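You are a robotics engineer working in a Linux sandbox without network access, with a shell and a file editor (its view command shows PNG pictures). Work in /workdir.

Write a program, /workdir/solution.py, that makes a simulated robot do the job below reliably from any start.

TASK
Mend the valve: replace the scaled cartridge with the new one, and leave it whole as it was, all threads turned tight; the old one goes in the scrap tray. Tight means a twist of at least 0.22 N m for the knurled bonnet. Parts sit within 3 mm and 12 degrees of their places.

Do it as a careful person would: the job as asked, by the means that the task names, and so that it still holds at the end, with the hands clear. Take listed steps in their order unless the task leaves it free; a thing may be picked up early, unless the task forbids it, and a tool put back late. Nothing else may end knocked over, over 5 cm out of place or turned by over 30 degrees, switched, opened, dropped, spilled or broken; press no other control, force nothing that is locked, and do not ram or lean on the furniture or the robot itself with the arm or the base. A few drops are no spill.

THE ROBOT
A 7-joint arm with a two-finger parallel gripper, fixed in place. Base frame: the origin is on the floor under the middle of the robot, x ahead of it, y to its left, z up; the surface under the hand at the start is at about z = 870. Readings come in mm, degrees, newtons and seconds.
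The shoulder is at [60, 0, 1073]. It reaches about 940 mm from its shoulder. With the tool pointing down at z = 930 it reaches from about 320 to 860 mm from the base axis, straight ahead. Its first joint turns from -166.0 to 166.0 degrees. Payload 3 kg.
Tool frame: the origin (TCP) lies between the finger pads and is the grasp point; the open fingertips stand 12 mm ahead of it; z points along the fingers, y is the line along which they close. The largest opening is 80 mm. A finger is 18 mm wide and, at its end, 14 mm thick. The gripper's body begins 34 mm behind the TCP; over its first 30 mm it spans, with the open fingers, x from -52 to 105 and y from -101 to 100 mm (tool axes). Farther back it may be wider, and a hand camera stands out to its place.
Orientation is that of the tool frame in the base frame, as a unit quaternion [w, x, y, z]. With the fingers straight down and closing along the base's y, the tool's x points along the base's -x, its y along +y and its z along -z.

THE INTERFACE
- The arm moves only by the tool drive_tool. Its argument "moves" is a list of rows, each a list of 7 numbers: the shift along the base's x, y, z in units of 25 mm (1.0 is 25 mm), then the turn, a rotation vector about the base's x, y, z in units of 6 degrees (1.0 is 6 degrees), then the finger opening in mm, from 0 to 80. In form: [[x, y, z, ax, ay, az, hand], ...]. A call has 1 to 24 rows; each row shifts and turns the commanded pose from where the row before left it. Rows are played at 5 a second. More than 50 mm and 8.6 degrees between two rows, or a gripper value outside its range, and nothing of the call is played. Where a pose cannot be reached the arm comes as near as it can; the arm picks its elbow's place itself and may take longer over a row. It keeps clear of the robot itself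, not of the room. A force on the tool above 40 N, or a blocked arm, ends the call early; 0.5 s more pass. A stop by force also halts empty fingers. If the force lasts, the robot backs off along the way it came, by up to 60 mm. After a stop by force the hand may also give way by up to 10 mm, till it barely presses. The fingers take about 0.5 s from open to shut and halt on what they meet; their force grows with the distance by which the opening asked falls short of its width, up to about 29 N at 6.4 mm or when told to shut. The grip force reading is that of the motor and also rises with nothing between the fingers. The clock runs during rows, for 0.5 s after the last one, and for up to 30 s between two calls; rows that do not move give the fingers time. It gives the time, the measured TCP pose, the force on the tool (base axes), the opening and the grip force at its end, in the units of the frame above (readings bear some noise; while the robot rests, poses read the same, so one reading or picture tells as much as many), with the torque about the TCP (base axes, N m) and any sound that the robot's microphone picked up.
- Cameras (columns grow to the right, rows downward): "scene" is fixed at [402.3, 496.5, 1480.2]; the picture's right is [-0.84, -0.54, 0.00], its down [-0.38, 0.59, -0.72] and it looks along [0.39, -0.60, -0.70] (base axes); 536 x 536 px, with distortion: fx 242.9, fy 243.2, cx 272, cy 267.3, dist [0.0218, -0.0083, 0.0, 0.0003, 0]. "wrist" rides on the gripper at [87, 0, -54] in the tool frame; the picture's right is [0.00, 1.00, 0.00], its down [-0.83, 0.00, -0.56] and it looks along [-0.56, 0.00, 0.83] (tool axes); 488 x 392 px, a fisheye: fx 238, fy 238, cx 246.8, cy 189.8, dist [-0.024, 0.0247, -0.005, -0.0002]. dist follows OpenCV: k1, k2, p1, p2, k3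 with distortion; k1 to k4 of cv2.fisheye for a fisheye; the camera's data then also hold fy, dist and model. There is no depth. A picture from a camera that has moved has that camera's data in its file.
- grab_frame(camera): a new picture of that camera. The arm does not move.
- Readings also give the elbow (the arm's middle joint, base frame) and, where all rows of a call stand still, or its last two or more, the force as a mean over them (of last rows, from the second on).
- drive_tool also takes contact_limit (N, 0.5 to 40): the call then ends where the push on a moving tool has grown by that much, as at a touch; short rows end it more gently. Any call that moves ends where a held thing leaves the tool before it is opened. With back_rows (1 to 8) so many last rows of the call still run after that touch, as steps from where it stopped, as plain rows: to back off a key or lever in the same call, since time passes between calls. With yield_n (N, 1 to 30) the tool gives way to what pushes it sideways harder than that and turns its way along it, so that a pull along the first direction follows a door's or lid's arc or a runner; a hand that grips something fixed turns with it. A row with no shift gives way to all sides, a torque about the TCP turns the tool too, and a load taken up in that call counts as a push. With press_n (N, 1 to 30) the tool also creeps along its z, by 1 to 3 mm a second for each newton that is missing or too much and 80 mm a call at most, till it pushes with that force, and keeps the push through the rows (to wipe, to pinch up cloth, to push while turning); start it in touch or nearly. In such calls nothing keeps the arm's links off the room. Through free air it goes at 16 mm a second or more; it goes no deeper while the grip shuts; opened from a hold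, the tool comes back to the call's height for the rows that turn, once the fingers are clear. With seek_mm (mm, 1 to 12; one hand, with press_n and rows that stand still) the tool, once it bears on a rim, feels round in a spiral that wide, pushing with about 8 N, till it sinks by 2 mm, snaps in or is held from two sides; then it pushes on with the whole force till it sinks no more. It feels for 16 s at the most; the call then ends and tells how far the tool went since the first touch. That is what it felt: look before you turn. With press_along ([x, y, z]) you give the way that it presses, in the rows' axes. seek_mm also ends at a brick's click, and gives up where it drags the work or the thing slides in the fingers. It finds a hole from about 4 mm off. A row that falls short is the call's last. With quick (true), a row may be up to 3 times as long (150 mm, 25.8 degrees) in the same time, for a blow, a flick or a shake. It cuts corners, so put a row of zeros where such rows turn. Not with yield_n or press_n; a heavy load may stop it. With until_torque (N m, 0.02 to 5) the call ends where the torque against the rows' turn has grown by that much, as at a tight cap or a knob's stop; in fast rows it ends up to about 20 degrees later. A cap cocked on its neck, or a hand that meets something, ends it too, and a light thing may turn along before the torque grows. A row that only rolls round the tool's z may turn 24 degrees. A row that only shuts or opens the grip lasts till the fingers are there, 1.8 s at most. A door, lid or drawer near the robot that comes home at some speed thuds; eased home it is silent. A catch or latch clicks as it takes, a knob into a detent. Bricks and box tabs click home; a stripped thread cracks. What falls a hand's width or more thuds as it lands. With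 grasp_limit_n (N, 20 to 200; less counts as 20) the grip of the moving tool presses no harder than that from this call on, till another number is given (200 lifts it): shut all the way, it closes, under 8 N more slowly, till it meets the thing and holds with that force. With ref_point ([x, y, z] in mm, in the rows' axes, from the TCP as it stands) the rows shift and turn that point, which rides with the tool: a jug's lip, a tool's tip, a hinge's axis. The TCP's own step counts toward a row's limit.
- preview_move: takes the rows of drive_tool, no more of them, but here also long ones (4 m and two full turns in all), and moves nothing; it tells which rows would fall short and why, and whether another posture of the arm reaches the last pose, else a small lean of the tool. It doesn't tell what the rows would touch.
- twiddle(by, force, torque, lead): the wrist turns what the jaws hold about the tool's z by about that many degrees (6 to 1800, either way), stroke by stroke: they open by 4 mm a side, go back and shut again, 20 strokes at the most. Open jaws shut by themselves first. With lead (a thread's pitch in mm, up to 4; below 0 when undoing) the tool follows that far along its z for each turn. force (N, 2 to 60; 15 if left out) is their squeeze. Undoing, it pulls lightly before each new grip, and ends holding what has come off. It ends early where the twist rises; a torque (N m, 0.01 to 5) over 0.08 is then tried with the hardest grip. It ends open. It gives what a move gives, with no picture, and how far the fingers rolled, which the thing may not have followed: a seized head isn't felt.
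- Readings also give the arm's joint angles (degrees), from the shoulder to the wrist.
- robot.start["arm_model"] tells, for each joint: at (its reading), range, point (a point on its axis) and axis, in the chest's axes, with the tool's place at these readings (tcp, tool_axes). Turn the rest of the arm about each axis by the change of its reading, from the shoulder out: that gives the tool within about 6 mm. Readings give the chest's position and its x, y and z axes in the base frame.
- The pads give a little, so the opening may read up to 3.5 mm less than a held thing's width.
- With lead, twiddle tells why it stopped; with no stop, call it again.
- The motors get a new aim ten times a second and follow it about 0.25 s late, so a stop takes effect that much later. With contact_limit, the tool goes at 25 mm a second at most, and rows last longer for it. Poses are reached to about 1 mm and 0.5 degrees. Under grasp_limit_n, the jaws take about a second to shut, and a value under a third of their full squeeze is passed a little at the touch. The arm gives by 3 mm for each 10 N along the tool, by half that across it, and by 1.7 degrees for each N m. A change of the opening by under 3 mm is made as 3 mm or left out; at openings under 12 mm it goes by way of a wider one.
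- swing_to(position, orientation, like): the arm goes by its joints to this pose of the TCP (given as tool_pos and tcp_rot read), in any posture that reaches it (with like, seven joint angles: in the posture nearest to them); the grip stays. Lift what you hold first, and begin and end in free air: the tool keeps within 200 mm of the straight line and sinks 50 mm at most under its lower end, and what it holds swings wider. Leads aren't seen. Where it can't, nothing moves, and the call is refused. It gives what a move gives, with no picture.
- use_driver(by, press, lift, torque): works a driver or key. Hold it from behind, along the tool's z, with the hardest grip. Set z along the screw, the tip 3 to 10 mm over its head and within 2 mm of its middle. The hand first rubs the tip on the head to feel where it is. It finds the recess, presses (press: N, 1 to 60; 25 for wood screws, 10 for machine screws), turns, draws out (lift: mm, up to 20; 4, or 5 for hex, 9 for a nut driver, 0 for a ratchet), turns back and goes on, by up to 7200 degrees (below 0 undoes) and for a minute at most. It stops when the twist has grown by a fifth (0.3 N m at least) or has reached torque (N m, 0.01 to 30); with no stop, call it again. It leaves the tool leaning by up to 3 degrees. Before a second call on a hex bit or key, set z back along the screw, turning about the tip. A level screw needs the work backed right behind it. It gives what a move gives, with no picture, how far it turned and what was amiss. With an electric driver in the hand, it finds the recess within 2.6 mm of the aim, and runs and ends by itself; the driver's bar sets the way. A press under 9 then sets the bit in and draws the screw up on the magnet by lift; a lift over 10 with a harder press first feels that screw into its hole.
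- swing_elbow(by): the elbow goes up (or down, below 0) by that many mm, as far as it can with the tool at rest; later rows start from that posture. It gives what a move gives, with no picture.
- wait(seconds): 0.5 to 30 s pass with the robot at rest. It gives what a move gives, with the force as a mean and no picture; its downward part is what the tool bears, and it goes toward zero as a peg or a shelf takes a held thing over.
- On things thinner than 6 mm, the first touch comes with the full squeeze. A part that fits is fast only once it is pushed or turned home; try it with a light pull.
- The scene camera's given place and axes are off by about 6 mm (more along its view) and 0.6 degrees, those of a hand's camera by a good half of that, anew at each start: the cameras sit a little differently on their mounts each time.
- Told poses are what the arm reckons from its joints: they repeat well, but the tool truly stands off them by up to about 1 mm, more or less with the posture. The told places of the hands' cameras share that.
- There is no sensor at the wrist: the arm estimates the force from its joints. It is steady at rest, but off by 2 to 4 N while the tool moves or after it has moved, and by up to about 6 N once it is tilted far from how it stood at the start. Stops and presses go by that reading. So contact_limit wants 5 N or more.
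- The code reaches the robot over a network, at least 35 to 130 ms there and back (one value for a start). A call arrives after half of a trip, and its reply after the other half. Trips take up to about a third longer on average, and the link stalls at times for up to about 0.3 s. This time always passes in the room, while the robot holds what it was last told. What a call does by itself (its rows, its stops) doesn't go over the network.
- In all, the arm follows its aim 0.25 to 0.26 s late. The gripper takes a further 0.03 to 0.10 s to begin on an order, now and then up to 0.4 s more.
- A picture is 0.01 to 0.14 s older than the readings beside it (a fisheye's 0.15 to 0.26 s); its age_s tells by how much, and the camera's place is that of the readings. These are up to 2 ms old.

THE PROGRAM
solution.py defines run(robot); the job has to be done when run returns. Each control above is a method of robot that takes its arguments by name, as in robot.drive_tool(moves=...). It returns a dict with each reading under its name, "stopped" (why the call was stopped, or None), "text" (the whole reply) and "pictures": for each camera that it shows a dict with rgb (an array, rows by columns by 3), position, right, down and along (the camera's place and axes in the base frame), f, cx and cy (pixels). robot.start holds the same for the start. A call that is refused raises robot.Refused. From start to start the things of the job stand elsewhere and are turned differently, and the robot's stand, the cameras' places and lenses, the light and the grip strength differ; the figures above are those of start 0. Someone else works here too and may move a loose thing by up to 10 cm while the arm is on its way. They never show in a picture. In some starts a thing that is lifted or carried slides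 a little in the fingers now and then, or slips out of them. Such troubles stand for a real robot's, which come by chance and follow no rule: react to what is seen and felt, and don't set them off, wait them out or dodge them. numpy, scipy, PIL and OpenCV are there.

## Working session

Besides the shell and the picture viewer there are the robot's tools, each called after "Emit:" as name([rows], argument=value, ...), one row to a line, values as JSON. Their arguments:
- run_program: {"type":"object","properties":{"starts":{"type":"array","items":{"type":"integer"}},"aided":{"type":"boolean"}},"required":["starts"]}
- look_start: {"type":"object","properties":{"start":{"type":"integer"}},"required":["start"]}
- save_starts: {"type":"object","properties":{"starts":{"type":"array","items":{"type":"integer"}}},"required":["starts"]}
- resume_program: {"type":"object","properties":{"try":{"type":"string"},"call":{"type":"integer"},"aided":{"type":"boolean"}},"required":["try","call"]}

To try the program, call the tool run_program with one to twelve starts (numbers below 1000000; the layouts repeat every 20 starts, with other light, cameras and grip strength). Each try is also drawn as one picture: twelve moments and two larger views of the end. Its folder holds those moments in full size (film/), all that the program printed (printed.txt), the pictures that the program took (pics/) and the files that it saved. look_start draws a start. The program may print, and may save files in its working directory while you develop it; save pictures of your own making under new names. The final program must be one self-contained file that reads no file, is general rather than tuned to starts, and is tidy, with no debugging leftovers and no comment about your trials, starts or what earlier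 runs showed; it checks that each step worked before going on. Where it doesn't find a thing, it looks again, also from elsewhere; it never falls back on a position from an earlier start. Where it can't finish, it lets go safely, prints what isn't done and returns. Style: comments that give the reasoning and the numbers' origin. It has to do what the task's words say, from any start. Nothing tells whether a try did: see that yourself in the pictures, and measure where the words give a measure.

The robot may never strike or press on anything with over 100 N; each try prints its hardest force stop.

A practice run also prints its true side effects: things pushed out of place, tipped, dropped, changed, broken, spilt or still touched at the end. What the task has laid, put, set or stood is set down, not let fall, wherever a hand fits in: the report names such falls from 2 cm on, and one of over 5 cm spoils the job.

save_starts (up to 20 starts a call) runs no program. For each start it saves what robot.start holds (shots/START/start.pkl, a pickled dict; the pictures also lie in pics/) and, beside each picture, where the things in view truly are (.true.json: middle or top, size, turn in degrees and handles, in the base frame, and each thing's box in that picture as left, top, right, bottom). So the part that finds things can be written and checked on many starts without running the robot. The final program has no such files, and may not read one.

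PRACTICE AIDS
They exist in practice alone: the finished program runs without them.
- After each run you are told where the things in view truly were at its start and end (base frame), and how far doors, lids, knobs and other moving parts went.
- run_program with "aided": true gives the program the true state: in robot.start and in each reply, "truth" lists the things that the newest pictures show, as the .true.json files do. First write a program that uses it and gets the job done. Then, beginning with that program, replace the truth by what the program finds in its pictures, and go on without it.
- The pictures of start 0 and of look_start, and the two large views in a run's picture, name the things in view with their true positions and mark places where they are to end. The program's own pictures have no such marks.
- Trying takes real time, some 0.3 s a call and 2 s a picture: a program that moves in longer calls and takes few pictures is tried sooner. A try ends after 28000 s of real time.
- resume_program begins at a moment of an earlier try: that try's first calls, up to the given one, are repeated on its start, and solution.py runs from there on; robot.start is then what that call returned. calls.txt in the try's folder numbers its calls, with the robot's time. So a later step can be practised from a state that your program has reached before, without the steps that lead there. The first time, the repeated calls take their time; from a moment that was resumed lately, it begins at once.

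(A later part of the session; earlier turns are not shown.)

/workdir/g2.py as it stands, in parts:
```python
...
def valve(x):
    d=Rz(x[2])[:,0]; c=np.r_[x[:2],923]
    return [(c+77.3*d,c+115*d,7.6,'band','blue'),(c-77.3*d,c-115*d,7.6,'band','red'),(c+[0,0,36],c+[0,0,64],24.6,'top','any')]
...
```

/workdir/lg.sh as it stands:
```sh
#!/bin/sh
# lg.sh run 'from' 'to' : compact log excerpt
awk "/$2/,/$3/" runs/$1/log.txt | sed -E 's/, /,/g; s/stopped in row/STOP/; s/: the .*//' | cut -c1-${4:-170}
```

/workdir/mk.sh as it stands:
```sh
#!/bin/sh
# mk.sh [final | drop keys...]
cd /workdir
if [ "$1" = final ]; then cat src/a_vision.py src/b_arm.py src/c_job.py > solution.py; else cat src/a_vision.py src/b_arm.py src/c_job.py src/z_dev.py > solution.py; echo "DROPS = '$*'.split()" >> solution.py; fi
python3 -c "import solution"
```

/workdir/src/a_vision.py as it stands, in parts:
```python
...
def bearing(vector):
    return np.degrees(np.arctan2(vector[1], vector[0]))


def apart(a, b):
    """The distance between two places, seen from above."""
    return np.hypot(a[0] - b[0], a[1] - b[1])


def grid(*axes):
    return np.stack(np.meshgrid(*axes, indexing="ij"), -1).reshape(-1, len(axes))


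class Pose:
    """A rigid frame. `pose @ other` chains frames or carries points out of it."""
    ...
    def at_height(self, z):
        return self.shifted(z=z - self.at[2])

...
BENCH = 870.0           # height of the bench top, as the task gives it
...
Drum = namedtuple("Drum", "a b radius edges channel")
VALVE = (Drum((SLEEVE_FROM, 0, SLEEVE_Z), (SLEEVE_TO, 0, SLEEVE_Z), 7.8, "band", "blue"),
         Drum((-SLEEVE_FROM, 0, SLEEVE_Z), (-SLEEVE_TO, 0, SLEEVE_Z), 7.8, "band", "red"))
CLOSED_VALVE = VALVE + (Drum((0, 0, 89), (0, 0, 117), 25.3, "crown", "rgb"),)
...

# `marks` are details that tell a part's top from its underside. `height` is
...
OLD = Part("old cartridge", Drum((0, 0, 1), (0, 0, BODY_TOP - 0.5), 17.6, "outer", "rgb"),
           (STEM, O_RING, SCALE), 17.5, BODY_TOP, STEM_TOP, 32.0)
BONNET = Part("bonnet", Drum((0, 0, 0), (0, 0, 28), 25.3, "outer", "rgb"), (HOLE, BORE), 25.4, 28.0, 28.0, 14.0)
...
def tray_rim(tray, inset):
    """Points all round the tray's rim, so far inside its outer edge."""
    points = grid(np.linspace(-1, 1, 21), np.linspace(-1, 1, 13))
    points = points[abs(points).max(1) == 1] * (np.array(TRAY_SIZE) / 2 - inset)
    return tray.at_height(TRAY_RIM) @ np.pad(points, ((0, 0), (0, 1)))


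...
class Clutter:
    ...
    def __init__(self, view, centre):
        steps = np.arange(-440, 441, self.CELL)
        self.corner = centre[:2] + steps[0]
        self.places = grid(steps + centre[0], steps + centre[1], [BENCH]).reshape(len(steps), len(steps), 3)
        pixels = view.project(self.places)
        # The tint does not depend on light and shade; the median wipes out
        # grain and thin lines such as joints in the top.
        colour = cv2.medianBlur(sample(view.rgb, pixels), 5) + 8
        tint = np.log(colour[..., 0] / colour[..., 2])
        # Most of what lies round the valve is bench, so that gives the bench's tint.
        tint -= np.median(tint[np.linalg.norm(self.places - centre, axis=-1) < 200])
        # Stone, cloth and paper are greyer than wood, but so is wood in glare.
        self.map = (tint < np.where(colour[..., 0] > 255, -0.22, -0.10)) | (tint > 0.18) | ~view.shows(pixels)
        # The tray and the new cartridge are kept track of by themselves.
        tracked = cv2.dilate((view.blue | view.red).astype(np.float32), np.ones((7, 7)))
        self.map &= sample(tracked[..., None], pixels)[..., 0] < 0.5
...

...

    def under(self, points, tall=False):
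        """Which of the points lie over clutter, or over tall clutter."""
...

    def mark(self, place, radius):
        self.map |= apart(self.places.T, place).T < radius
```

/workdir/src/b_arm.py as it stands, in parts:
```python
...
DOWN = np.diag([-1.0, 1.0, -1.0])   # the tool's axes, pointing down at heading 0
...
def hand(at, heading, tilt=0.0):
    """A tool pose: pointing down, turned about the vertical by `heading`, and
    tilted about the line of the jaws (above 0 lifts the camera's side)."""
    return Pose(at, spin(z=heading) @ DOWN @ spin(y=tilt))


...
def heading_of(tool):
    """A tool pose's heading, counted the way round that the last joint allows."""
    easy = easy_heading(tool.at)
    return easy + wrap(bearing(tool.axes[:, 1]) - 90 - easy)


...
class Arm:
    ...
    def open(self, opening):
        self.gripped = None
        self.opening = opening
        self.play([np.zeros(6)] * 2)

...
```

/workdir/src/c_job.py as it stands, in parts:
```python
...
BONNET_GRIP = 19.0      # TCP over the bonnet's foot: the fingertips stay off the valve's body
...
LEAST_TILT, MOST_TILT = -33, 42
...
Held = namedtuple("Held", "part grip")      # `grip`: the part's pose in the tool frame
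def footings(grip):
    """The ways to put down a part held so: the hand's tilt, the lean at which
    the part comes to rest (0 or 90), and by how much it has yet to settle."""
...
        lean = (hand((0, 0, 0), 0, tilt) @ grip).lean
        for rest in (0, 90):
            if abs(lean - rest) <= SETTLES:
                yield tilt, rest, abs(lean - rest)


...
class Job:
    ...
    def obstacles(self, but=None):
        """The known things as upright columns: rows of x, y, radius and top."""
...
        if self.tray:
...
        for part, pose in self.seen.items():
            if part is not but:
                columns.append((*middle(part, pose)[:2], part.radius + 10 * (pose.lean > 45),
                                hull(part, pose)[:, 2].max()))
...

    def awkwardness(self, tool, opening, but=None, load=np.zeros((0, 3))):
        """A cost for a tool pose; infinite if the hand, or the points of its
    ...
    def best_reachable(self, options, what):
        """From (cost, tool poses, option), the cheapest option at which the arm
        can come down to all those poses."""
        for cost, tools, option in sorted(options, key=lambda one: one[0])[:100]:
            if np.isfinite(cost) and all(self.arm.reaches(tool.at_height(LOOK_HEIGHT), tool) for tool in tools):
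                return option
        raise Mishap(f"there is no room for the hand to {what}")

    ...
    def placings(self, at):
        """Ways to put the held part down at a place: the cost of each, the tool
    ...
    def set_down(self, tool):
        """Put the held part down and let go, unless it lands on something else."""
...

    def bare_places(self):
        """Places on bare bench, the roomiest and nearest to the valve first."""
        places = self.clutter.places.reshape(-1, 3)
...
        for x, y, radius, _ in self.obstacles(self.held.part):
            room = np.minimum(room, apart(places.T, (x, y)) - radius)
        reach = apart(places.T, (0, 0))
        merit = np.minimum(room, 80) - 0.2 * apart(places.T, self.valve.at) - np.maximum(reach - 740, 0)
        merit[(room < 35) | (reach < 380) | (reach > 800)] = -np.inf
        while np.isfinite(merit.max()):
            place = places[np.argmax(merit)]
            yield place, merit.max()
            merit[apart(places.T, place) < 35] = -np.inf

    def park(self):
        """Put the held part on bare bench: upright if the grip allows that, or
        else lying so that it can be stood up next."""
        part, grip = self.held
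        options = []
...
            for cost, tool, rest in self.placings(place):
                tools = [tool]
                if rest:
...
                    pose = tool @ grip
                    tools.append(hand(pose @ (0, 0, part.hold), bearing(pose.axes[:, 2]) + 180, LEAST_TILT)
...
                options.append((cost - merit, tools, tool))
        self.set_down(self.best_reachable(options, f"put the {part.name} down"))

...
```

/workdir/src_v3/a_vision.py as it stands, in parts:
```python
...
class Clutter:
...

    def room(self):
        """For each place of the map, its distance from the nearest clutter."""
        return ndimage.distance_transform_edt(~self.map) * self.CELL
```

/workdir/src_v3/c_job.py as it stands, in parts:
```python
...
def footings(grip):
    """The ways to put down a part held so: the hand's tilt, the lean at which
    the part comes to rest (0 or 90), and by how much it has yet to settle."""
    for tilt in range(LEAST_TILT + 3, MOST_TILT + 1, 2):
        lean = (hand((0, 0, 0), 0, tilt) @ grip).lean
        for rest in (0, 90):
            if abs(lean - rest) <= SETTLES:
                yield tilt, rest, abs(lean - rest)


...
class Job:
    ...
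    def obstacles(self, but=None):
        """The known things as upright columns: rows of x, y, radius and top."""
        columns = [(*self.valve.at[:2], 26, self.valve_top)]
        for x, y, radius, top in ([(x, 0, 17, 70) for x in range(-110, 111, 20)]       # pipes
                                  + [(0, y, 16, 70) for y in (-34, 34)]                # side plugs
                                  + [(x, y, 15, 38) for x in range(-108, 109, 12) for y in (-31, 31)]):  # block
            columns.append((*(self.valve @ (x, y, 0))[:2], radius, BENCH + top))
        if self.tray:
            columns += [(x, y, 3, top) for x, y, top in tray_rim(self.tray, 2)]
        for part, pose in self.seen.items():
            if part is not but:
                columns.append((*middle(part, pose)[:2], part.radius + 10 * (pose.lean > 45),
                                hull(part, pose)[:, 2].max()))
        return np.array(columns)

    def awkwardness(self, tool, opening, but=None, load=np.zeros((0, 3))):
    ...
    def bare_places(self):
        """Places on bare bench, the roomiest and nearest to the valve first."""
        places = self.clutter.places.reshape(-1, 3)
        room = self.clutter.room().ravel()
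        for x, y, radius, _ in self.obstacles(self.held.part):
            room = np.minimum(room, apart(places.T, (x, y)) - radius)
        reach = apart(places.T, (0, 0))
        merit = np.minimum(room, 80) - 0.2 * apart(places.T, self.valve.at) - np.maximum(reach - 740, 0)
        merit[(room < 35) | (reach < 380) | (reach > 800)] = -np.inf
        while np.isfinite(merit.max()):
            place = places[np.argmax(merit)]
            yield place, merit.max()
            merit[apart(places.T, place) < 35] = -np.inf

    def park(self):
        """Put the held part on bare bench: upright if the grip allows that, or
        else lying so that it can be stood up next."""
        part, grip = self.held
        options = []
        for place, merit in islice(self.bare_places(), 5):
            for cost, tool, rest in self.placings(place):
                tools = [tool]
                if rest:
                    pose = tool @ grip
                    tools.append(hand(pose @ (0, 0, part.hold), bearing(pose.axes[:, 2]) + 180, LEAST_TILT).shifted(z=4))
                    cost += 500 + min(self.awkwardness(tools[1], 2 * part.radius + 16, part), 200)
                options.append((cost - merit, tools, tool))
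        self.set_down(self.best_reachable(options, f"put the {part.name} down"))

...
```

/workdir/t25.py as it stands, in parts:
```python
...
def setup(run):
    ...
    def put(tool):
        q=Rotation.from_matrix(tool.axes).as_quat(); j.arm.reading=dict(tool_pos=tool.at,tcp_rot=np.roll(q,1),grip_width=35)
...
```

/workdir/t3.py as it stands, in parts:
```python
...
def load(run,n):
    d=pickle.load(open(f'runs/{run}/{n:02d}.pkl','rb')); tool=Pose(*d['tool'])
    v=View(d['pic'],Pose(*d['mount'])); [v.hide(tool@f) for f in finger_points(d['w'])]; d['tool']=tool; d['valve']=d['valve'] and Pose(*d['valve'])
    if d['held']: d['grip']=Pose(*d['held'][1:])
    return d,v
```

```bash
cd /workdir && python3 - <<'E'
p='src/a_vision.py'; s=open(p).read()
old=s[s.index("        # Tall things, like the lamp"):s.index("    def mark(self")]
new='''        # A patch over 130 mm wide is the floor if it lies on the robot's side. Else it
        # is hidden by something tall, like the lamp, which gets a berth of 35 mm.
        cores = self.distances(~ndimage.binary_fill_holes(self.map)) > 65
        behind = self.places[..., 0] > centre[0]
        self.tall = self.distances(cores & behind) < 65 + 35
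        self.floor = self.distances(cores & ~behind) < 65 + self.CELL

    def distances(self, cells):
        """For each place of the map, its distance from the nearest of some cells."""
        return ndimage.distance_transform_edt(~cells) * self.CELL

    def under(self, points, tall=False):
        """Which of the points lie over clutter, or over tall clutter."""
        cells = np.clip(np.int32((points[:, :2] - self.corner) / self.CELL + 0.5), 0, len(self.map) - 1)
        cells = tuple(cells.T)
        return self.tall[cells] if tall else self.map[cells] & ~self.floor[cells]

'''
s=s.replace(old,new)
s=s.replace('''
    def room(self):
        """For each place of the map, its distance from the nearest clutter."""
        return ndimage.distance_transform_edt(~self.map) * self.CELL
''','')
s=s.replace('''CLOSED_VALVE = VALVE + (Drum((0, 0, 89), (0, 0, 117), 25.3, "crown", "rgb"),)
''','''CLOSED_VALVE = VALVE + (Drum((0, 0, 89), (0, 0, 117), 25.3, "crown", "rgb"),)
# What the hand has to keep off, as upright columns: x, y, radius and top.
VALVE_COLUMNS = np.vstack([grid(np.arange(-110, 111, 20), [0], [17], [70]),             # pipes
                           grid([0], [-34, 34], [16], [70]),                            # side plugs
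                           grid(np.arange(-108, 109, 12), [-31, 31], [15], [38])])      # wooden block
''')
open(p,'w').write(s)
p='src/c_job.py'; s=open(p).read()
old=s[s.index("        columns = [(*self.valve.at[:2], 26"):s.index("        for part, pose in self.seen.items():\n            if part is not but")]
new='''        x, y, top = (self.valve @ VALVE_COLUMNS[:, [0, 1, 3]]).T
        columns = [np.c_[x, y, VALVE_COLUMNS[:, 2], top], (*self.valve.at[:2], 26, self.valve_top)]
        if self.tray:
            columns.append(np.insert(tray_rim(self.tray, 2), 2, 3, axis=1))
'''
s=s.replace(old,new).replace("        return np.array(columns)\n","        return np.vstack(columns)\n")
s=s.replace("room = self.clutter.room().ravel()","room = self.clutter.distances(self.clutter.map).ravel()")
s=s.replace("for tilt in range(LEAST_TILT + 3, MOST_TILT + 1, 2):","for tilt in range(MOST_TILT, LEAST_TILT, -6):")
old=s[s.index("        for place, merit in islice(self.bare_places(), 5):"):s.index('''        self.set_down(self.best_reachable(options, f"put the''')]
new='''        for place, merit in islice(self.bare_places(), 30):
            for cost, tool, rest in self.placings(place):
                tools = [tool]
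                if rest:
                    # The next grasp needs much room, also if the part rolls a little.
                    pose = tool @ grip
                    tools.append(hand(pose @ (0, 0, part.hold), bearing(pose.axes[:, 2]) + 180, LEAST_TILT)
                                 .at_height(BENCH + 23))
                    cost += 500 + sum(min(self.awkwardness(tools[1] @ Pose((0, y, 0)), 2 * part.radius + 16, part), 300)
                                      for y in (-12, 12))
                options.append((cost - merit, tools, tool))
'''
s=s.replace(old,new)
open(p,'w').write(s)
E
./mk.sh; sed -i 's/j.set_down=set_down; j.steps=\[\]; j.park()/j.set_down=set_down; j.steps=[]; j.seen[NEW]=Pose(T["new cartridge"]["centre"]).at_height(BENCH); t=time.time(); j.park(); j.steps[0]+=f" {time.time()-t:.1f}s"/' t25.py; timeout 550 python3 t25.py 0 027_start13 027_start2 022_start6 022_start9 022_start16 026_start18 | cut -c1-220
```

```text
027_start13 [605. 127. 870.] bonnet put[16, 168]h30t0c4 3.5s
   [-70 114] -67 ok 12s get h113t18c24 put[21,-78]h90t6c28 get h90t33c83 put[88,-162]h90t42c49
   [-92 122] 10 ok 18s get h100t0c9 put[106,-99]h-45t0c9 get h45t33c53 put[88,-162]h90t42c49
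   [-50 129] -1 the new cartridge could not be stood up 80s get h89t0c13 put[119,-112]h-45t0c9 get h-45t0c3 put[116,-109]h-45t0c9 get h-45t0c5 put[112,-105]h-45t0c9 get h-45t0c11 put[119,-112]h-45t0c9 get h-45t0c3 put[11
027_start2 [607. 225. 870.] bonnet put[88, -128]h90t0c1 3.1s
   [-52  97] -40 ok 12s get h125t26c38 put[-90,-398]h90t24c36 get h90t33c35 put[19,134]h120t42c44
   [-99 124] 122 ok 11s get h122t0c3 put[-86,-398]h-90t0c5 get h90t33c83 put[19,134]h120t42c44
   [ -5 182] -60 ok 12s get h120t0c15 put[-28,-404]h45t0c14 get h45t33c34 put[19,134]h120t42c44
022_start6 [706. 225. 870.] bonnet put[-108, 124]h135t0c5 3.1s
   [24 86] -169 ok 19s get h101t26c100 put[-86,-429]h90t0c16 get h-0t33c56 put[62,-180]h180t42c48
   [-49 147] -49 ok 11s get h-49t0c14 put[-85,-402]h-75t0c5 get h105t33c36 put[-145,74]h120t42c50
   [ -7 131] -64 ok 12s get h116t18c24 put[-78,-400]h105t18c23 get h105t33c36 put[-145,74]h120t42c50
022_start9 [554. 175. 870.] bonnet put[88, -128]h90t0c1 3.1s
   [-20  96] -166 ok 17s get h104t26c35 put[-110,87]h90t12c12 get h-0t33c84 put[18,138]h135t42c47
   [-121  134] 10 ok 17s get h100t0c17 put[21,239]h15t0c16 get h105t33c82 put[18,138]h135t42c47
   [-50 137] -12 ok 16s get h78t10c10 put[10,236]h15t0c20 get h105t33c82 put[18,138]h135t42c47
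022_start16 [556. 176. 870.] bonnet put[56, -164]h-15t0c3 3.0s
   [-138   71] 45 ok 17s get h135t10c19 put[-58,403]h-30t0c4 get h60t33c59 put[151,-114]h105t42c57
   [-134   68] 104 ok 10s get h104t0c9 put[-42,379]h180t0c3 get h-0t33c70 put[151,-114]h105t42c57
   [-147   88] 137 ok 4s get h-43t33c84 put[151,-114]h105t42c57
026_start18 [655. 126. 870.] bonnet put[52, -164]h-30t0c3 2.9s
   [-109  133] 111 ok 9s get h111t0c1 put[50,166]h180t0c37 get h-0t33c42 put[-21,130]h105t42c43
   [ -4 169] -2 ok 16s get h88t0c15 put[-35,-398]h-30t18c51 get h60t33c35 put[-21,130]h105t42c43
   [  2 120] -15 ok 16s get h75t18c58 put[-28,-402]h-30t18c52 get h60t33c34 put[-21,130]h105t42c43
```

```bash
cd /workdir && python3 - <<'E'
p='src/c_job.py'; s=open(p).read()
s=s.replace('''                    cost += 500 + sum(min(self.awkwardness(tools[1] @ Pose((0, y, 0)), 2 * part.radius + 16, part), 300)
                                      for y in (-12, 12))
''','''                    after = [self.awkwardness(tools[1] @ Pose((0, y, 0)), 2 * part.radius + 16, part) for y in (-10, 10)]
                    cost += 500 + np.mean(np.minimum(after, 500))
''')
open(p,'w').write(s)
E
./mk.sh; timeout 570 python3 t25.py 1 027_start13 027_start2 022_start6 022_start9 022_start16 026_start18 022_start5 022_start8 | cut -c1-200
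```

```text
027_start13 [605. 127. 870.] bonnet put[16, 168]h30t0c4 3.0s
   [-20  90] 112 ok 10s get h-68t18c27 put[108,-219]h-45t18c21 get h-45t33c58 put[88,-162]h90t42c49
   [-49 117] -89 ok 11s get h91t18c28 put[-112,155]h30t18c37 get h30t33c73 put[88,-162]h90t42c49
   [ 20 125] -170 ok 31s get h100t18c49 put[-103,140]h120t0c2 get h-60t0c5 put[-110,152]h-60t0c5 get h30t33c74 put[88,-162]h90t42c49
027_start2 [607. 225. 870.] bonnet put[88, -128]h90t0c1 3.0s
   [-24  86] -61 ok 12s get h104t26c38 put[-91,-398]h90t24c36 get h90t33c57 put[19,134]h120t42c44
   [-96  89] -111 ok 11s get h99t18c22 put[-105,-405]h120t18c57 get h119t33c55 put[19,134]h120t42c44
   [-75 122] -164 ok 18s get h106t10c11 put[11,230]h180t0c22 get h90t33c64 put[19,134]h120t42c44
022_start6 [706. 225. 870.] bonnet put[-108, 124]h135t0c5 2.9s
   [60 82] 93 there is no room for the hand to take the new cartridge 0s 
   [-61  97] -98 ok 11s get h82t26c37 put[-60,-402]h90t24c27 get h90t33c35 put[33,-162]h75t42c75
   [-62  72] -34 there is no room for the hand to take the new cartridge 0s 
022_start9 [554. 175. 870.] bonnet put[88, -128]h90t0c1 3.0s
   [-57 102] -50 ok 11s get h115t18c31 put[-5,226]h120t12c51 get h120t33c89 put[18,138]h135t42c47
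   [-134   95] -140 ok 18s get h-50t0c5 put[18,238]h15t0c20 get h105t33c82 put[18,138]h135t42c47
   [-91  85] -118 ok 20s get h77t42c51 put[36,-126]h90t30c77 get h-0t0c14 put[13,237]h15t0c20 get h105t33c82 put[18,138]h135t42c47
022_start16 [556. 176. 870.] bonnet put[56, -164]h-15t0c3 3.1s
   [-112   85] -144 ok 17s get h126t18c29 put[-57,403]h150t0c4 get h60t33c59 put[151,-114]h105t42c57
   [-62 104] 30 there is no room for the hand to take the new cartridge 0s 
   [-255  292] 168 ok 4s get h-12t33c85 put[151,-114]h105t42c57
026_start18 [655. 126. 870.] bonnet put[52, -164]h-30t0c3 2.9s
   [-14 178] 59 ok 16s get h149t0c16 put[-22,230]h0t0c24 get h90t33c45 put[-21,130]h105t42c43
   [ 34 158] -162 ok 17s get h108t0c16 put[-93,101]h75t12c16 get h-15t33c41 put[-21,130]h105t42c43
   [-15  92] -59 ok 7s get h121t42c56 put[50,162]h0t30c113 get h0t33c42 put[-21,130]h105t42c43
022_start5 [604. 225. 870.] bonnet put[52, -164]h-30t0c4 3.0s
   [-55 118] 144 ok 10s get h144t18c32 put[-102,-405]h-60t18c21 get h120t33c36 put[18,138]h135t42c44
   [-60  99] 64 ok 11s get h64t26c37 put[-95,-401]h-60t24c27 get h120t33c36 put[18,138]h135t42c44
   [-16  88] 19 ok 18s get h109t26c36 put[-101,-405]h30t0c15 get h120t33c36 put[18,138]h135t42c44
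022_start8 [605.  76. 870.] bonnet put[52, -164]h-30t0c3 3.4s
   [-95  71] 159 there is no room for the hand to take the new cartridge 1s 
   [-55  92] -12 ok 18s get h78t26c36 put[-134,396]h90t0c15 get h180t33c36 put[18,133]h150t42c46
   [-184   40] -7 ok 10s get h-7t18c33 put[-134,397]h0t6c13 get h180t33c36 put[18,133]h150t42c46
```

```bash
cd /workdir && python3 -c "
from t3 import *
for run in ('027_start13','027_start2','022_start6'):
  d,_=load(run,9)
  print({k:(np.array(v.get('centre',v.get('top')))-d['valve'].at).round().astype(int).tolist()+v.get('size',[]) for k,v in d['truth'].items() if 'cart' not in k and 'bonnet' not in k})
"
```

```text
{'tray': [-103, 253, 4, 124.0, 69.0], 'stone sample': [-84, -289, 8, 100.0, 100.0, 16.0], 'flood light head': [153, -321, 153], 'shower valve': [0, -2, 50, 92.0, 240.0, 100.0], 'scrap tray': [-103, 253, 11, 130.0, 75.0, 22.0], 'canvas drop cloth': [112, 218, 21], 'shower valve leaflet': [334, 194, 133, 420.0, 193.0, 265.0], 'island cabinet drawer': [26, 223, -130], 'flood light': [203, -363, 85, 200.0, 230.0, 170.0], 'drawer cabinet drawer': [26, -379, -130]}
{'tray': [-99, 241, 4, 124.0, 69.0], 'stone sample': [-86, -287, 8, 100.0, 100.0, 16.0], 'shower valve': [-2, 0, 50, 92.0, 240.0, 100.0], 'flood light head': [151, -320, 153], 'scrap tray': [-99, 241, 11, 130.0, 75.0, 22.0], 'canvas drop cloth': [110, 220, 21], 'shower valve leaflet': [331, 180, 133, 420.0, 193.0, 265.0], 'island cabinet drawer': [24, 225, -130], 'flood light': [201, -361, 85, 200.0, 230.0, 170.0], 'drawer cabinet drawer': [24, -377, -130]}
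{'tray': [-85, 268, 4, 124.0, 69.0], 'stone sample': [-85, -287, 8, 100.0, 100.0, 16.0], 'shower valve': [-1, 0, 50, 92.0, 240.0, 100.0], 'flood light head': [152, -320, 153], 'scrap tray': [-85, 268, 11, 130.0, 75.0, 22.0], 'canvas drop cloth': [111, 220, 21], 'shower valve leaflet': [297, 195, 133, 420.0, 193.0, 265.0], 'island cabinet drawer': [25, 225, -130], 'flood light': [202, -361, 85, 200.0, 230.0, 170.0], 'drawer cabinet drawer': [25, -377, -130]}
```

```bash
cd /workdir && sed -i 's/merit\[(room < 35) | (reach < 380) | (reach > 800)\] = -np.inf/merit[(room < 35) | (reach < 380) | (reach > 800) | (apart(places.T, self.valve.at) > 330)] = -np.inf/' src/c_job.py && ./mk.sh; timeout 570 python3 t25.py 2 027_start2 022_start6 022_start16 022_start5 022_start8 022_start7 | cut -c1-200
```

```text
027_start2 [607. 225. 870.] bonnet put[88, -128]h90t0c1 3.5s
   [-77 117] -123 ok 12s get h87t0c8 put[-23,217]h135t0c16 get h134t33c90 put[18,134]h135t42c44
   [-103  104] 125 ok 12s get h-55t0c5 put[-13,226]h120t0c19 get h120t33c82 put[19,134]h120t42c44
   [-27  88] -174 ok 20s get h96t26c35 put[-3,230]h180t0c18 get h90t33c56 put[19,134]h120t42c44
022_start6 [706. 225. 870.] bonnet put[-108, 124]h135t0c5 3.1s
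   [-36  90] -61 ok 11s get h104t26c40 put[12,-218]h-60t12c41 get h-60t33c103 put[62,-180]h180t42c48
   [ 34 156] 147 ok 16s get h57t10c34 put[14,-217]h30t0c18 get h-60t33c103 put[62,-180]h180t42c48
   [-76 -77] -179 ok 17s get h91t26c87 put[30,-208]h30t0c18 get h-60t33c96 put[62,-180]h180t42c48
022_start16 [556. 176. 870.] bonnet put[56, -164]h-15t0c3 3.6s
   [-159  154] -13 ok 13s get h167t0c16 put[-131,37]h-45t0c14 get h-45t33c84 put[151,-114]h105t42c57
   [-134  102] -62 ok 13s get h133t0c10 put[-99,141]h15t0c16 get h15t33c75 put[151,-114]h105t42c57
   [-119  267] -83 ok 12s get h112t0c24 put[-102,154]h15t0c16 get h15t33c75 put[151,-114]h105t42c57
022_start5 [604. 225. 870.] bonnet put[52, -164]h-30t0c4 3.3s
   [-95 100] 38 ok 17s get h128t10c19 put[24,234]h15t0c21 get h105t33c82 put[18,138]h135t42c44
   [-134  112] 88 ok 10s get h88t0c21 put[-24,227]h-45t0c21 get h135t33c83 put[18,138]h135t42c44
   [-103   71] -148 ok 17s get h122t26c36 put[-106,76]h75t24c41 get h-15t33c63 put[18,138]h135t42c44
022_start8 [605.  76. 870.] bonnet put[52, -164]h-30t0c3 3.0s
   [-97 117] 141 ok 16s get h51t18c40 put[11,236]h195t0c19 get h105t33c86 put[18,133]h150t42c47
   [-144    8] 96 ok 17s get h6t33c75 put[2,234]h195t0c20 get h105t33c85 put[18,133]h150t42c47
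   [-53  74] 55 ok 12s get h85t26c38 put[-117,54]h150t24c65 get h-31t33c69 put[18,133]h150t42c47
022_start7 [605. 176. 870.] bonnet put[8, 168]h165t0c4 3.5s
   [-34 104] -42 ok 13s get h123t26c40 put[22,-215]h-60t12c39 get h-60t33c92 put[84,-162]h90t42c50
   [-20 122] -103 ok 11s get h77t18c30 put[40,-78]h90t6c34 get h90t33c82 put[84,-162]h90t42c50
   [-71  87] -139 there is no room for the hand to take the new cartridge 0s 
```

```bash
cd /workdir && cat > t26.py <<'E'
import sys
sys.argv=[sys.argv[0],'0']
from t25 import *
for run in ('027_start13','022_start7','027_start2'):
    j,n0=setup(run); j.seen.pop(OLD); j.seen.pop(BONNET); j.held=Held(BONNET,Pose((0,0,BONNET_GRIP),DOWN)); j.put(hand(j.valve.at+(0,0,200),90))
    print(run,j.first,n0-j.valve.at)
    for place,merit in islice(j.bare_places(),5):
        o=sorted(j.placings(place),key=lambda x:x[0])
        print('  ',(place-j.valve.at)[:2].round(),round(merit),[(round(c),round(heading_of(t))) for c,t,r in o[:3]])
E
python3 t26.py
```

```text
027_start13 put[16, 168]h30t0c4 3.0s [-85.84003795 114.23463291  30.        ]
   [ 12. 132.] 53 [(28, 45), (41, 45), (54, 45)]
   [  56. -128.] 52 [(19, 90), (20, 105), (21, 120)]
   [  92. -128.] 48 [(14, -45), (17, -60), (19, 90)]
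   [ 16. 168.] 46 [(6, 30), (6, -15), (6, 165)]
   [  52. -164.] 46 [(7, -30), (24, -15), (25, -45)]
022_start7 put[8, 168]h165t0c4 3.0s [-104.39279699  104.37926455   30.        ]
   [  4. 132.] 54 [(29, 60), (30, 45), (42, 45)]
   [  56. -128.] 52 [(19, 90), (20, 105), (21, 120)]
   [  92. -128.] 48 [(14, -45), (17, -60), (18, 90)]
   [  8. 168.] 46 [(6, 165), (6, -15), (10, 30)]
   [  48. -164.] 46 [(25, -30), (25, -15), (25, -45)]
027_start2 put[88, -128]h90t0c1 3.1s [-76.97011162 101.05948438  30.        ]
   [ 20. 132.] 53 [(27, 45), (31, 60), (40, 45)]
   [  52. -128.] 52 [(19, 90), (20, 105), (21, 120)]
   [  88. -128.] 49 [(1, 90), (17, -45), (20, -60)]
   [  48. -164.] 46 [(8, -30), (24, 165), (25, -15)]
   [ 124. -128.] 44 [(8, -45), (17, -60), (20, -75)]
```

```bash
cd /workdir && python3 - <<'E'
p='src/c_job.py'; s=open(p).read()
old=s[s.index("    def bare_places(self):"):s.index("        while np.isfinite(merit.max()):")]
new='''    def bare_places(self):
        """Places on bare bench and their merit, the best first: with room all round,
        near the valve, out of the way to the tray and in easy reach."""
        places = self.clutter.places.reshape(-1, 3)
        # A part that is laid down may roll, so it stays further off the bench's edge.
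        room = np.minimum(self.clutter.distances(self.clutter.map),
                          self.clutter.distances(self.clutter.floor) - 25).ravel()
        for x, y, radius, _ in self.obstacles(self.held.part):
            room = np.minimum(room, apart(places.T, (x, y)) - radius)
        to_valve, to_tray, reach = (apart(places.T, to) for to in (self.valve.at, self.tray.at, (0, 0)))
        merit = np.minimum(room, 80) - 0.2 * to_valve + 0.1 * np.minimum(to_tray, 350) - np.maximum(reach - 750, 0)
        merit[(room < 35) | (to_valve > 330) | (reach < 380) | (reach > 800)] = -np.inf
'''
s=s.replace(old,new)
open(p,'w').write(s)
E
./mk.sh; cat > t26.py <<'E'
import sys
sys.argv=[sys.argv[0],'0']
from t25 import *
for run in '022_start4 022_start5 022_start6 022_start7 022_start8 022_start9 026_start10 026_start12 027_start13 023_start15 022_start16 026_start18 026_start19 027_start2'.split():
    j,n0=setup(run); print(run,j.valve.at[:2].round(),j.first)
E
python3 t26.py; timeout 400 python3 t25.py 3 027_start13 022_start6 022_start16 022_start7 | cut -c1-200
```

```text
022_start4 [657. 226.] put[44, -124]h90t0c20 3.0s
022_start5 [604. 225.] put[52, -164]h-30t0c4 3.0s
022_start6 [706. 225.] put[36, -116]h90t0c20 2.4s
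022_start7 [605. 176.] put[84, -164]h-45t0c3 3.0s
022_start8 [605.  76.] put[52, -164]h-30t0c3 3.0s
022_start9 [554. 175.] put[88, -128]h90t0c1 3.0s
026_start10 [604. 226.] put[88, -128]h90t0c1 3.0s
026_start12 [605. 127.] put[88, -164]h-45t0c3 3.1s
027_start13 [605. 127.] put[52, -164]h-30t0c3 3.1s
023_start15 [605. 276.] put[88, -128]h90t0c1 3.0s
022_start16 [556. 176.] put[56, -164]h-15t0c3 3.1s
026_start18 [655. 126.] put[92, -128]h90t0c2 3.2s
026_start19 [655. 125.] put[52, -164]h-30t0c3 3.2s
027_start2 [607. 225.] put[88, -128]h90t0c1 3.1s
027_start13 [605. 127. 870.] bonnet put[52, -164]h-30t0c3 3.0s
   [-146   60] 34 ok 16s get h124t10c19 put[14,233]h-15t0c28 get h75t33c61 put[23,134]h120t42c44
   [-54 100] 1 ok 16s get h91t26c30 put[0,237]h-15t0c21 get h75t33c43 put[23,134]h120t42c44
   [-83 141] -122 ok 17s get h148t0c13 put[5,235]h165t0c21 get h75t33c43 put[23,134]h120t42c44
022_start6 [706. 225. 870.] bonnet put[36, -116]h90t0c20 2.5s
   [ 16 136] -106 ok 9s get h59t0c37 put[-49,202]h135t0c2 get h135t33c98 put[-90,128]h180t42c49
   [ -7 196] 173 ok 9s get h-7t0c45 put[-42,209]h135t0c2 get h135t33c106 put[-90,128]h180t42c49
   [ 20 125] 140 ok 15s get h50t0c30 put[-58,121]h90t6c7 get h-0t33c56 put[-104,98]h90t42c43
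022_start16 [556. 176. 870.] bonnet put[56, -164]h-15t0c3 3.4s
   [-123  107] 53 the new cartridge could not be stood up 37s get h68t0c22 put[195,-117]h120t0c2 get h120t0c2 put[175,-118]h90t0c1 get h90t0c1 put[173,-118]h90t0c1 get h90t0c1 put[188,-118]h90t0c1 get
   [-85 101] -167 the new cartridge could not be stood up 80s get h103t0c10 put[246,-71]h90t0c12 get h90t0c13 put[246,-78]h90t0c12 get h90t0c6 put[246,-76]h90t0c12 get h90t0c9 put[246,-79]h90t0c12 get
   [-32  90] -78 the new cartridge could not be stood up 37s get h102t26c41 put[145,-86]h105t24c26 get h-75t0c12 put[190,-118]h90t0c1 get h90t0c1 put[180,-118]h90t0c1 get h90t0c1 put[201,-118]h90t0c1 
022_start7 [605. 176. 870.] bonnet put[84, -164]h-45t0c3 3.4s
   [-81 153] -158 ok 18s get h112t10c16 put[9,234]h180t0c19 get h90t33c90 put[18,134]h135t42c44
   [ -5 107] -128 ok 11s get h52t26c37 put[-9,231]h120t18c61 get h120t33c82 put[18,134]h135t42c44
   [-176   72] 156 ok 4s get h-24t33c74 put[18,134]h135t42c44
```

```bash
cd /workdir && python3 - <<'E'
p='src/c_job.py'; s=open(p).read()
s=s.replace('''        for place, merit in islice(self.bare_places(), 30):
            for cost, tool, rest in self.placings(place):
''','''        for place, merit in self.bare_places():
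            if sum(cost < -merit for cost, _, _ in options) > 20:   # it could not beat these
                break
            for cost, tool, rest in self.placings(place):
''')
open(p,'w').write(s)
E
./mk.sh; python3 t26.py | head -5; timeout 400 python3 t25.py 3 027_start13 022_start6 022_start16 022_start16 | cut -c1-200
```

```text
022_start4 [657. 226.] put[44, -124]h90t0c20 2.0s
022_start5 [604. 225.] put[52, -164]h-30t0c4 1.6s
022_start6 [706. 225.] put[36, -116]h90t0c20 1.5s
022_start7 [605. 176.] put[84, -164]h-45t0c3 1.7s
022_start8 [605.  76.] put[52, -164]h-30t0c3 2.0s
027_start13 [605. 127. 870.] bonnet put[52, -164]h-30t0c3 1.8s
   [-146   60] 34 ok 22s get h124t10c19 put[14,233]h-15t0c28 get h75t33c61 put[23,134]h120t42c44
   [-54 100] 1 ok 24s get h91t26c30 put[0,237]h-15t0c21 get h75t33c43 put[23,134]h120t42c44
   [-83 141] -122 ok 23s get h148t0c13 put[5,235]h165t0c21 get h75t33c43 put[23,134]h120t42c44
022_start6 [706. 225. 870.] bonnet put[36, -116]h90t0c20 1.5s
   [ 16 136] -106 ok 9s get h59t0c37 put[-49,202]h135t0c2 get h135t33c98 put[-90,128]h180t42c49
   [ -7 196] 173 ok 9s get h-7t0c45 put[-42,209]h135t0c2 get h135t33c106 put[-90,128]h180t42c49
   [ 20 125] 140 ok 14s get h50t0c30 put[-58,121]h90t6c7 get h-0t33c56 put[-104,98]h90t42c43
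022_start16 [556. 176. 870.] bonnet put[56, -164]h-15t0c3 1.7s
   [-123  107] 53 ok 16s get h68t0c22 put[-44,301]h150t6c25 get h-30t33c38 put[151,-114]h105t42c53
   [-142  110] 45 ok 16s get h75t0c13 put[-41,306]h150t6c25 get h-31t33c38 put[151,-114]h105t42c53
   [-32  90] -78 ok 16s get h102t26c41 put[-74,319]h15t24c35 get h15t33c76 put[187,-122]h120t42c45
022_start16 [556. 176. 870.] bonnet put[56, -164]h-15t0c3 1.6s
   [-117  196] -158 ok 7s get h22t33c87 put[187,-122]h120t42c45
   [-160   91] -77 ok 18s get h103t10c12 put[-37,312]h-30t6c42 get h-30t33c38 put[151,-114]h105t42c53
   [-160  126] -48 ok 16s get h132t0c21 put[-42,305]h-30t0c23 get h-30t33c37 put[151,-114]h105t42c53
```

```bash
cd /workdir && ./mk.sh nt && tail -1 solution.py
```

```text
DROPS = 'nt'.split()
```

Emit:
run_program(starts=[6,16,7,5], aided=true)

```text
start 6: the program ran to its end; ended at 679 s after 478 calls; force stops 0; side effects: none; picture: runs/028_start6/film.png
truly, at the start (base frame, mm): new cartridge middle [687.0, 312.0, 900.0], turned 139.0 degrees; knurled bonnet middle [705.0, 225.0, 973.0], turned -90.0 degrees; scaled cartridge middle [704.0, 225.0, 972.0], turned -90.0 degrees; tray top [621.0, 493.0, 874.0], turned -106.0 degrees; scrap tray middle [621.0, 493.0, 881.0], turned -106.0 degrees; shower valve middle [705.0, 225.0, 920.0], turned -90.0 degrees
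truly, at the end (base frame, mm): new cartridge middle [704.0, 226.0, 972.0], turned -90.0 degrees; knurled bonnet middle [705.0, 225.0, 973.0], turned 121.0 degrees; scaled cartridge middle [619.0, 494.0, 904.0], turned -91.0 degrees; tray top [621.0, 494.0, 874.0], turned -106.0 degrees; shower valve middle [705.0, 225.0, 920.0], turned -91.0 degrees; canvas drop cloth middle [817.0, 445.0, 891.0], its own corners [[795.0, 453.0, 872.0], [873.0, 321.0, 871.0], [811.0, 394.0, 928.0], [712.0, 581.0, 872.0]], 17% lying open; stone sample middle [620.0, 69.0, 878.0], turned -96.0 degrees; scrap tray middle [621.0, 494.0, 881.0], turned -106.0 degrees; shower valve leaflet middle [1003.0, 420.0, 1003.0], turned -89.0 degrees; island cabinet drawer middle [731.0, 450.0, 740.0], slid to 0.0 (shut 0.0, open 400.0); flood light head middle [858.0, -95.0, 1023.0], turned to 0.0 degrees (shut 0.0, open 60.0)
truly, parts that move: flood light head turns from 0 (shut) to 60 (open) degrees: 0 at the start, 0 to 0 on the way, 0 at the end; island cabinet drawer slides from 0 (shut) to 400 (open) mm: 0 at the start, 0 to 0 on the way, 0 at the end; drawer cabinet drawer slides from 0 (shut) to 400 (open) mm: 0 at the start, 0 to 0 on the way, 0 at the end
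DROP nt
Trouble: the part slipped out of the fingers.
Trouble: the bonnet has moved.
The bonnet is tight, at 0.46 N m.
The valve is mended.

start 16: the program ran to its end; ended at 677 s after 469 calls; force stops 0; side effects: none; picture: runs/028_start16/film.png
truly, at the start (base frame, mm): new cartridge middle [403.0, 337.0, 900.0], turned -95.0 degrees; knurled bonnet middle [555.0, 175.0, 973.0], turned -90.0 degrees; scaled cartridge middle [554.0, 175.0, 972.0], turned -90.0 degrees; tray top [505.0, 370.0, 874.0], turned -90.0 degrees; stone sample middle [470.0, 19.0, 878.0], turned -96.0 degrees; stone sample middle [471.0, -112.0, 878.0], turned -90.0 degrees; shower valve middle [555.0, 175.0, 920.0], turned -90.0 degrees; flood light head middle [708.0, -145.0, 1023.0], turned to 0.0 degrees (shut 0.0, open 60.0)
truly, at the end (base frame, mm): new cartridge middle [554.0, 176.0, 972.0], turned -92.0 degrees; knurled bonnet middle [555.0, 176.0, 973.0], turned 115.0 degrees; scaled cartridge middle [503.0, 371.0, 904.0], turned -104.0 degrees; tray top [505.0, 370.0, 874.0], turned -90.0 degrees; shower valve middle [555.0, 176.0, 920.0], turned -91.0 degrees; scrap tray middle [505.0, 370.0, 881.0], turned -90.0 degrees; canvas drop cloth middle [667.0, 395.0, 891.0], its own corners [[645.0, 403.0, 872.0], [723.0, 271.0, 871.0], [661.0, 344.0, 928.0], [562.0, 531.0, 872.0]], 17% lying open; stone sample middle [470.0, 19.0, 878.0], turned -96.0 degrees; island cabinet drawer middle [581.0, 400.0, 740.0], slid to 0.0 (shut 0.0, open 400.0); stone sample middle [471.0, -112.0, 878.0], turned -90.0 degrees; shower valve leaflet middle [886.0, 405.0, 1003.0], turned -92.0 degrees; flood light head middle [708.0, -145.0, 1023.0], turned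 to 0.0 degrees (shut 0.0, open 60.0)
truly, parts that move: flood light head turns from 0 (shut) to 60 (open) degrees: 0 at the start, 0 to 0 on the way, 0 at the end; island cabinet drawer slides from 0 (shut) to 400 (open) mm: 0 at the start, 0 to 0 on the way, 0 at the end; drawer cabinet drawer slides from 0 (shut) to 400 (open) mm: 0 at the start, 0 to 0 on the way, 0 at the end; flood light switch turns from 0 (shut) to 50 (open) degrees: -0 at the start, -0 to -0 on the way, -0 at the end
Trouble: the tray does not show clearly.
Trouble: the part slipped out of the fingers.
DROP nt
Trouble: the part slipped out of the fingers.
Trouble: the bonnet has moved.
The bonnet is tight, at 0.39 N m.
The valve is mended.

start 7: the program ran to its end; ended at 581 s after 409 calls; force stops 0; side effects: none; picture: runs/028_start7/film.png
truly, at the start (base frame, mm): new cartridge middle [501.0, 280.0, 900.0], turned -85.0 degrees; knurled bonnet middle [605.0, 175.0, 973.0], turned -90.0 degrees; scaled cartridge middle [604.0, 175.0, 972.0], turned -90.0 degrees; tray top [496.0, 404.0, 874.0], turned -92.0 degrees; stone sample middle [520.0, 19.0, 878.0], turned -96.0 degrees; stone sample middle [521.0, -112.0, 878.0], turned -90.0 degrees; flood light head middle [758.0, -145.0, 1023.0], turned to 0.0 degrees (shut 0.0, open 60.0); shower valve middle [605.0, 175.0, 920.0], turned -90.0 degrees
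truly, at the end (base frame, mm): new cartridge middle [539.0, 261.0, 887.0], turned -165.0 degrees; knurled bonnet middle [697.0, 47.0, 884.0], turned -37.0 degrees; scaled cartridge middle [623.0, 308.0, 900.0], turned -135.0 degrees; tray top [496.0, 404.0, 874.0], turned -92.0 degrees; shower valve middle [605.0, 175.0, 920.0], turned -90.0 degrees; scrap tray middle [496.0, 404.0, 881.0], turned -92.0 degrees; canvas drop cloth middle [717.0, 395.0, 891.0], its own corners [[695.0, 403.0, 872.0], [773.0, 271.0, 871.0], [711.0, 344.0, 928.0], [612.0, 531.0, 872.0]], 17% lying open; stone sample middle [520.0, 19.0, 878.0], turned -96.0 degrees; island cabinet drawer middle [631.0, 400.0, 740.0], slid to 0.0 (shut 0.0, open 400.0); shower valve leaflet middle [902.0, 396.0, 1003.0], turned -91.0 degrees; stone sample middle [521.0, -112.0, 878.0], turned -90.0 degrees
truly, parts that move: flood light head turns from 0 (shut) to 60 (open) degrees: 0 at the start, 0 to 0 on the way, 0 at the end; island cabinet drawer slides from 0 (shut) to 400 (open) mm: 0 at the start, 0 to 0 on the way, 0 at the end; drawer cabinet drawer slides from 0 (shut) to 400 (open) mm: 0 at the start, 0 to 0 on the way, 0 at the end
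Trouble: the tray does not show clearly.
Trouble: the tray does not show clearly.
Trouble: the tray does not show clearly.
Trouble: the tray does not show clearly.
Trouble: the tray does not show clearly.
DROP nt
Trouble: the part slipped out of the fingers.
Trouble: there is no room for the hand to take the new cartridge.
Trouble: there is no room for the hand to take the new cartridge.
Trouble: there is no room for the hand to take the new cartridge.
Trouble: there is no room for the hand to take the new cartridge.
Not done: put the old cartridge in the tray; fit the new cartridge; screw the bonnet on tight.

start 5: the program ran to its end; ended at 479 s after 354 calls; force stops 0; side effects: none; picture: runs/028_start5/film.png
truly, at the start (base frame, mm): new cartridge middle [531.0, 319.0, 900.0], turned -159.0 degrees; knurled bonnet middle [605.0, 225.0, 973.0], turned -90.0 degrees; scaled cartridge middle [604.0, 225.0, 972.0], turned -90.0 degrees; tray top [520.0, 462.0, 874.0], turned -112.0 degrees; scrap tray middle [520.0, 462.0, 881.0], turned -112.0 degrees; shower valve middle [605.0, 225.0, 920.0], turned -90.0 degrees; stone sample middle [520.0, 70.0, 878.0], turned -96.0 degrees
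truly, at the end (base frame, mm): new cartridge middle [603.0, 226.0, 972.0], turned -89.0 degrees; knurled bonnet middle [604.0, 226.0, 973.0], turned -49.0 degrees; scaled cartridge middle [517.0, 462.0, 904.0], turned -90.0 degrees; tray top [520.0, 462.0, 874.0], turned -112.0 degrees; shower valve middle [604.0, 226.0, 920.0], turned -90.0 degrees; canvas drop cloth middle [717.0, 445.0, 891.0], its own corners [[694.0, 453.0, 872.0], [772.0, 321.0, 871.0], [711.0, 394.0, 928.0], [612.0, 581.0, 872.0]], 17% lying open; stone sample middle [520.0, 70.0, 878.0], turned -96.0 degrees; scrap tray middle [520.0, 462.0, 881.0], turned -112.0 degrees; island cabinet drawer middle [631.0, 450.0, 740.0], slid to 0.0 (shut 0.0, open 400.0); shower valve leaflet middle [934.0, 434.0, 1003.0], turned -83.0 degrees; stone sample middle [521.0, -62.0, 878.0], turned -90.0 degrees
truly, parts that move: flood light head turns from 0 (shut) to 60 (open) degrees: 0 at the start, 0 to 0 on the way, 0 at the end; island cabinet drawer slides from 0 (shut) to 400 (open) mm: 0 at the start, 0 to 0 on the way, 0 at the end; drawer cabinet drawer slides from 0 (shut) to 400 (open) mm: 0 at the start, 0 to 0 on the way, 0 at the end
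DROP nt
Trouble: the part slipped out of the fingers.
The bonnet is tight, at 0.50 N m.
The valve is mended.
```

```bash
cd /workdir && ./lg.sh 028_start7 '>> scrap_old' '!! scrap_old' 200 | grep -v '     fit ' | sed -E 's/K\[[^ ]* //; s/ V\[[^ ]*//' | head -48; grep -h 'tray_is_at' runs/02[3-8]*/log.txt | sort | uniq -c | sort -k5 -n | head -40
```

```text
>> scrap_old_cartridge
>> locate new cartridge
#85 t123.1 6r  [504.1,320.6,1060.2] h90.1 l0.2 F [0.8,-0.8,-0.3] Mz -0.06 w 62.4 S[604,175,972]-90/0 N[501,280,900]-85/0 
#86 PIC 11 S[604,175,972]-90/0 N[501,280,900]-85/0
<< locate <[502.2,281.1,870.1] yaw 0.0 lean 0.0> 
>> look_at_tray
#87 t126.6 14r  [537.1,403.5,1060.3] h-2.2 l0.2 F [-1.2,0.2,-0.2] Mz 0.09 w 62.4 S[604,175,972]-90/0 N[501,280,900]-85/0 
#88 PIC 12 S[604,175,972]-90/0 N[501,280,900]-85/0
<< look_at_tray . <[496.5,404.6,874.0] yaw 88.0 lean 0.0>
>> look_at_valve
#89 t130.1 14r  [604.3,216.5,1059.8] h90.0 l0.3 F [0.0,0.5,-0.2] Mz 0.06 w 62.4 S[604,175,972]-90/0 N[501,280,900]-85/0 
#90 PIC 13 S[604,175,972]-90/0 N[501,280,900]-85/0
<< look_at_valve . valve <[604.8,175.5,870.0] yaw 179.7 lean 0.0>
>> is_home old cartridge .
<< height_on_valve old cartridge -0.04
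<< is_home . 
>> handiest old cartridge . .
<< handiest Grasp<[604.8,175.5,997.5] yaw -90.3 lean 180.0> h 90 
#92 t131.5 2r  [604.2,216.7,1059.8] h89.8 l0.1 F [0.1,0.4,-0.1] Mz 0.05 w 30.4 S[604,175,972]-90/0 N[501,280,900]-85/0 
#93 t132.7 3r  [605.0,175.3,1059.4] h90.0 l0.3 F [0.2,-0.5,-0.2] Mz 0.06 w 30.4 S[604,175,972]-90/0 N[501,280,900]-85/0 
>> close_on old cartridge <[604.8,175.5,942.0] yaw 179.7 lean 0.0> Grasp<[604.8,175.5,997.5] yaw -90.3 lean 180.0> h 90
#94 t133.8 3r  [605.4,175.7,1021.4] h89.5 l0.1 F [0.4,-0.2,-0.9] Mz 0.04 w 30.4 S[604,175,972]-90/0 N[501,280,900]-85/0 
#95 t134.6 1r  [605.3,175.6,1021.5] h89.5 l0.1 F [0.4,-0.3,-0.9] Mz 0.03 w 30.4 S[604,175,972]-90/0 N[501,280,900]-85/0 
#96 t136.5 7r conta [604.8,175.3,998.1] h89.5 l0.1 F [-1.2,-1.7,0.2] Mz 0.05 w 30.4 S[604,175,972]-90/0 N[501,280,900]-85/0 
#97 t137.7 2r  [604.8,175.3,998.0] h89.5 l0.1 F [-1.4,-1.8,0.2] Mz 0.06 w 8.2 S[604,175,973]-90/0 N[501,280,900]-85/0 
<< close_on None grip <[-0.3,-0.0,56.0] yaw 89.8 lean 179.9>[ 0.001  0.    -1.   ] part <[604.7,175.5,942.0] yaw 179.7 lean 0.1>
#98 t139.2 5r  [604.6,175.8,1041.9] h89.5 l0.1 F [0.6,0.9,-0.6] Mz -0.01 w 8.2 S[603,175,1016]-90/0 N[501,280,900]-85/0 
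>> lay_in_tray
#100 t143.4 17r  [496.7,403.9,958.2] h89.8 l0.5 F [0.0,-0.8,-1.3] Mz 0.04 w 8.2 S[496,404,933]-90/1 N[501,280,900]-85/0 
#101 PIC 14 S[496,404,933]-90/1 N[501,280,900]-85/0
<< tray_is_at 49 0.74
>> look_at_tray
#102 t147.0 14r  [536.4,402.6,957.5] h-1.8 l0.1 F [-0.2,0.2,-0.7] Mz -0.13 w 8.2 S[536,404,932]178/0 N[501,280,900]-85/0 
#103 t148.8 6r  [536.9,403.6,1060.6] h-1.9 l0.1 F [-0.2,0.3,-1.6] Mz 0.09 w 8.2 S[537,405,1035]178/0 N[501,280,900]-85/0 
#104 PIC 15 S[537,405,1035]178/0 N[501,280,900]-85/0
<< look_at_tray . <[497.1,404.9,874.0] yaw 87.8 lean 0.0>
#106 t150.8 6r  [537.5,403.0,957.9] h-1.9 l0.1 F [0.3,-0.1,-0.3] Mz 0.05 w 8.2 S[537,404,932]178/0 N[501,280,900]-85/0 
#107 t153.7 12r  [497.0,405.1,958.2] h75.2 l0.3 F [0.1,0.4,0.3] Mz 0.05 w 8.2 S[496,405,933]-104/0 N[501,280,900]-85/0 
#108 PIC 16 S[496,405,933]-104/0 N[501,280,900]-85/0
<< tray_is_at 49 0.79
>> look_at_tray
#109 t156.8 12r  [536.5,403.1,958.3] h-2.2 l0.3 F [1.0,0.1,-1.5] Mz -0.08 w 8.2 S[536,404,933]178/0 N[501,280,900]-85/0 
#110 t158.6 6r  [537.0,403.1,1059.3] h-2.1 l0.3 F [-1.1,0.1,-0.3] Mz -0.01 w 8.2 S[537,404,1034]178/0 N[501,280,900]-85/0 
#111 PIC 17 S[537,404,1034]178/0 N[501,280,900]-85/0
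<< look_at_tray . <[496.9,405.1,874.0] yaw 88.0 lean 0.0>
#113 t160.5 6r  [536.8,403.6,957.9] h-2.1 l0.3 F [-0.8,0.5,-0.5] Mz -0.03 w 8.2 S[537,405,932]178/0 N[501,280,900]-85/0 
#114 t163.5 12r  [497.9,404.6,959.0] h74.6 l0.2 F [-0.6,0.2,-1.1] Mz 0.09 w 8.2 S[497,405,933]-105/0 N[501,280,900]-85/0 
#115 PIC 18 S[497,405,933]-105/0 N[501,280,900]-85/0
      1 << tray_is_at 38 0.5
      1 << tray_is_at 35 0.53
      1 << tray_is_at 39 0.56
      1 << tray_is_at 35 0.6
      1 << tray_is_at 35 0.65
      1 << tray_is_at 48 0.73
      3 << tray_is_at 49 0.74
      1 << tray_is_at 48 0.75
      2 << tray_is_at 48 0.76
      2 << tray_is_at 49 0.76
      1 << tray_is_at 48 0.77
      2 << tray_is_at 48 0.78
      2 << tray_is_at 49 0.79
      1 << tray_is_at 47 0.8
      1 << tray_is_at 48 0.8
      1 << tray_is_at 47 0.81
      1 << tray_is_at 49 0.82
      1 << tray_is_at 36 0.83
      1 << tray_is_at 52 0.83
      1 << tray_is_at 52 0.84
      1 << tray_is_at 47 0.85
      1 << tray_is_at 55 0.89
      2 << tray_is_at 48 0.9
      1 << tray_is_at 49 0.96
      1 << tray_is_at 56 0.96
      1 << tray_is_at 48 0.97
      1 << tray_is_at 56 0.97
      1 << tray_is_at 50 0.98
      2 << tray_is_at 48 0.98
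      2 << tray_is_at 49 0.98
      1 << tray_is_at 39 1.0
```

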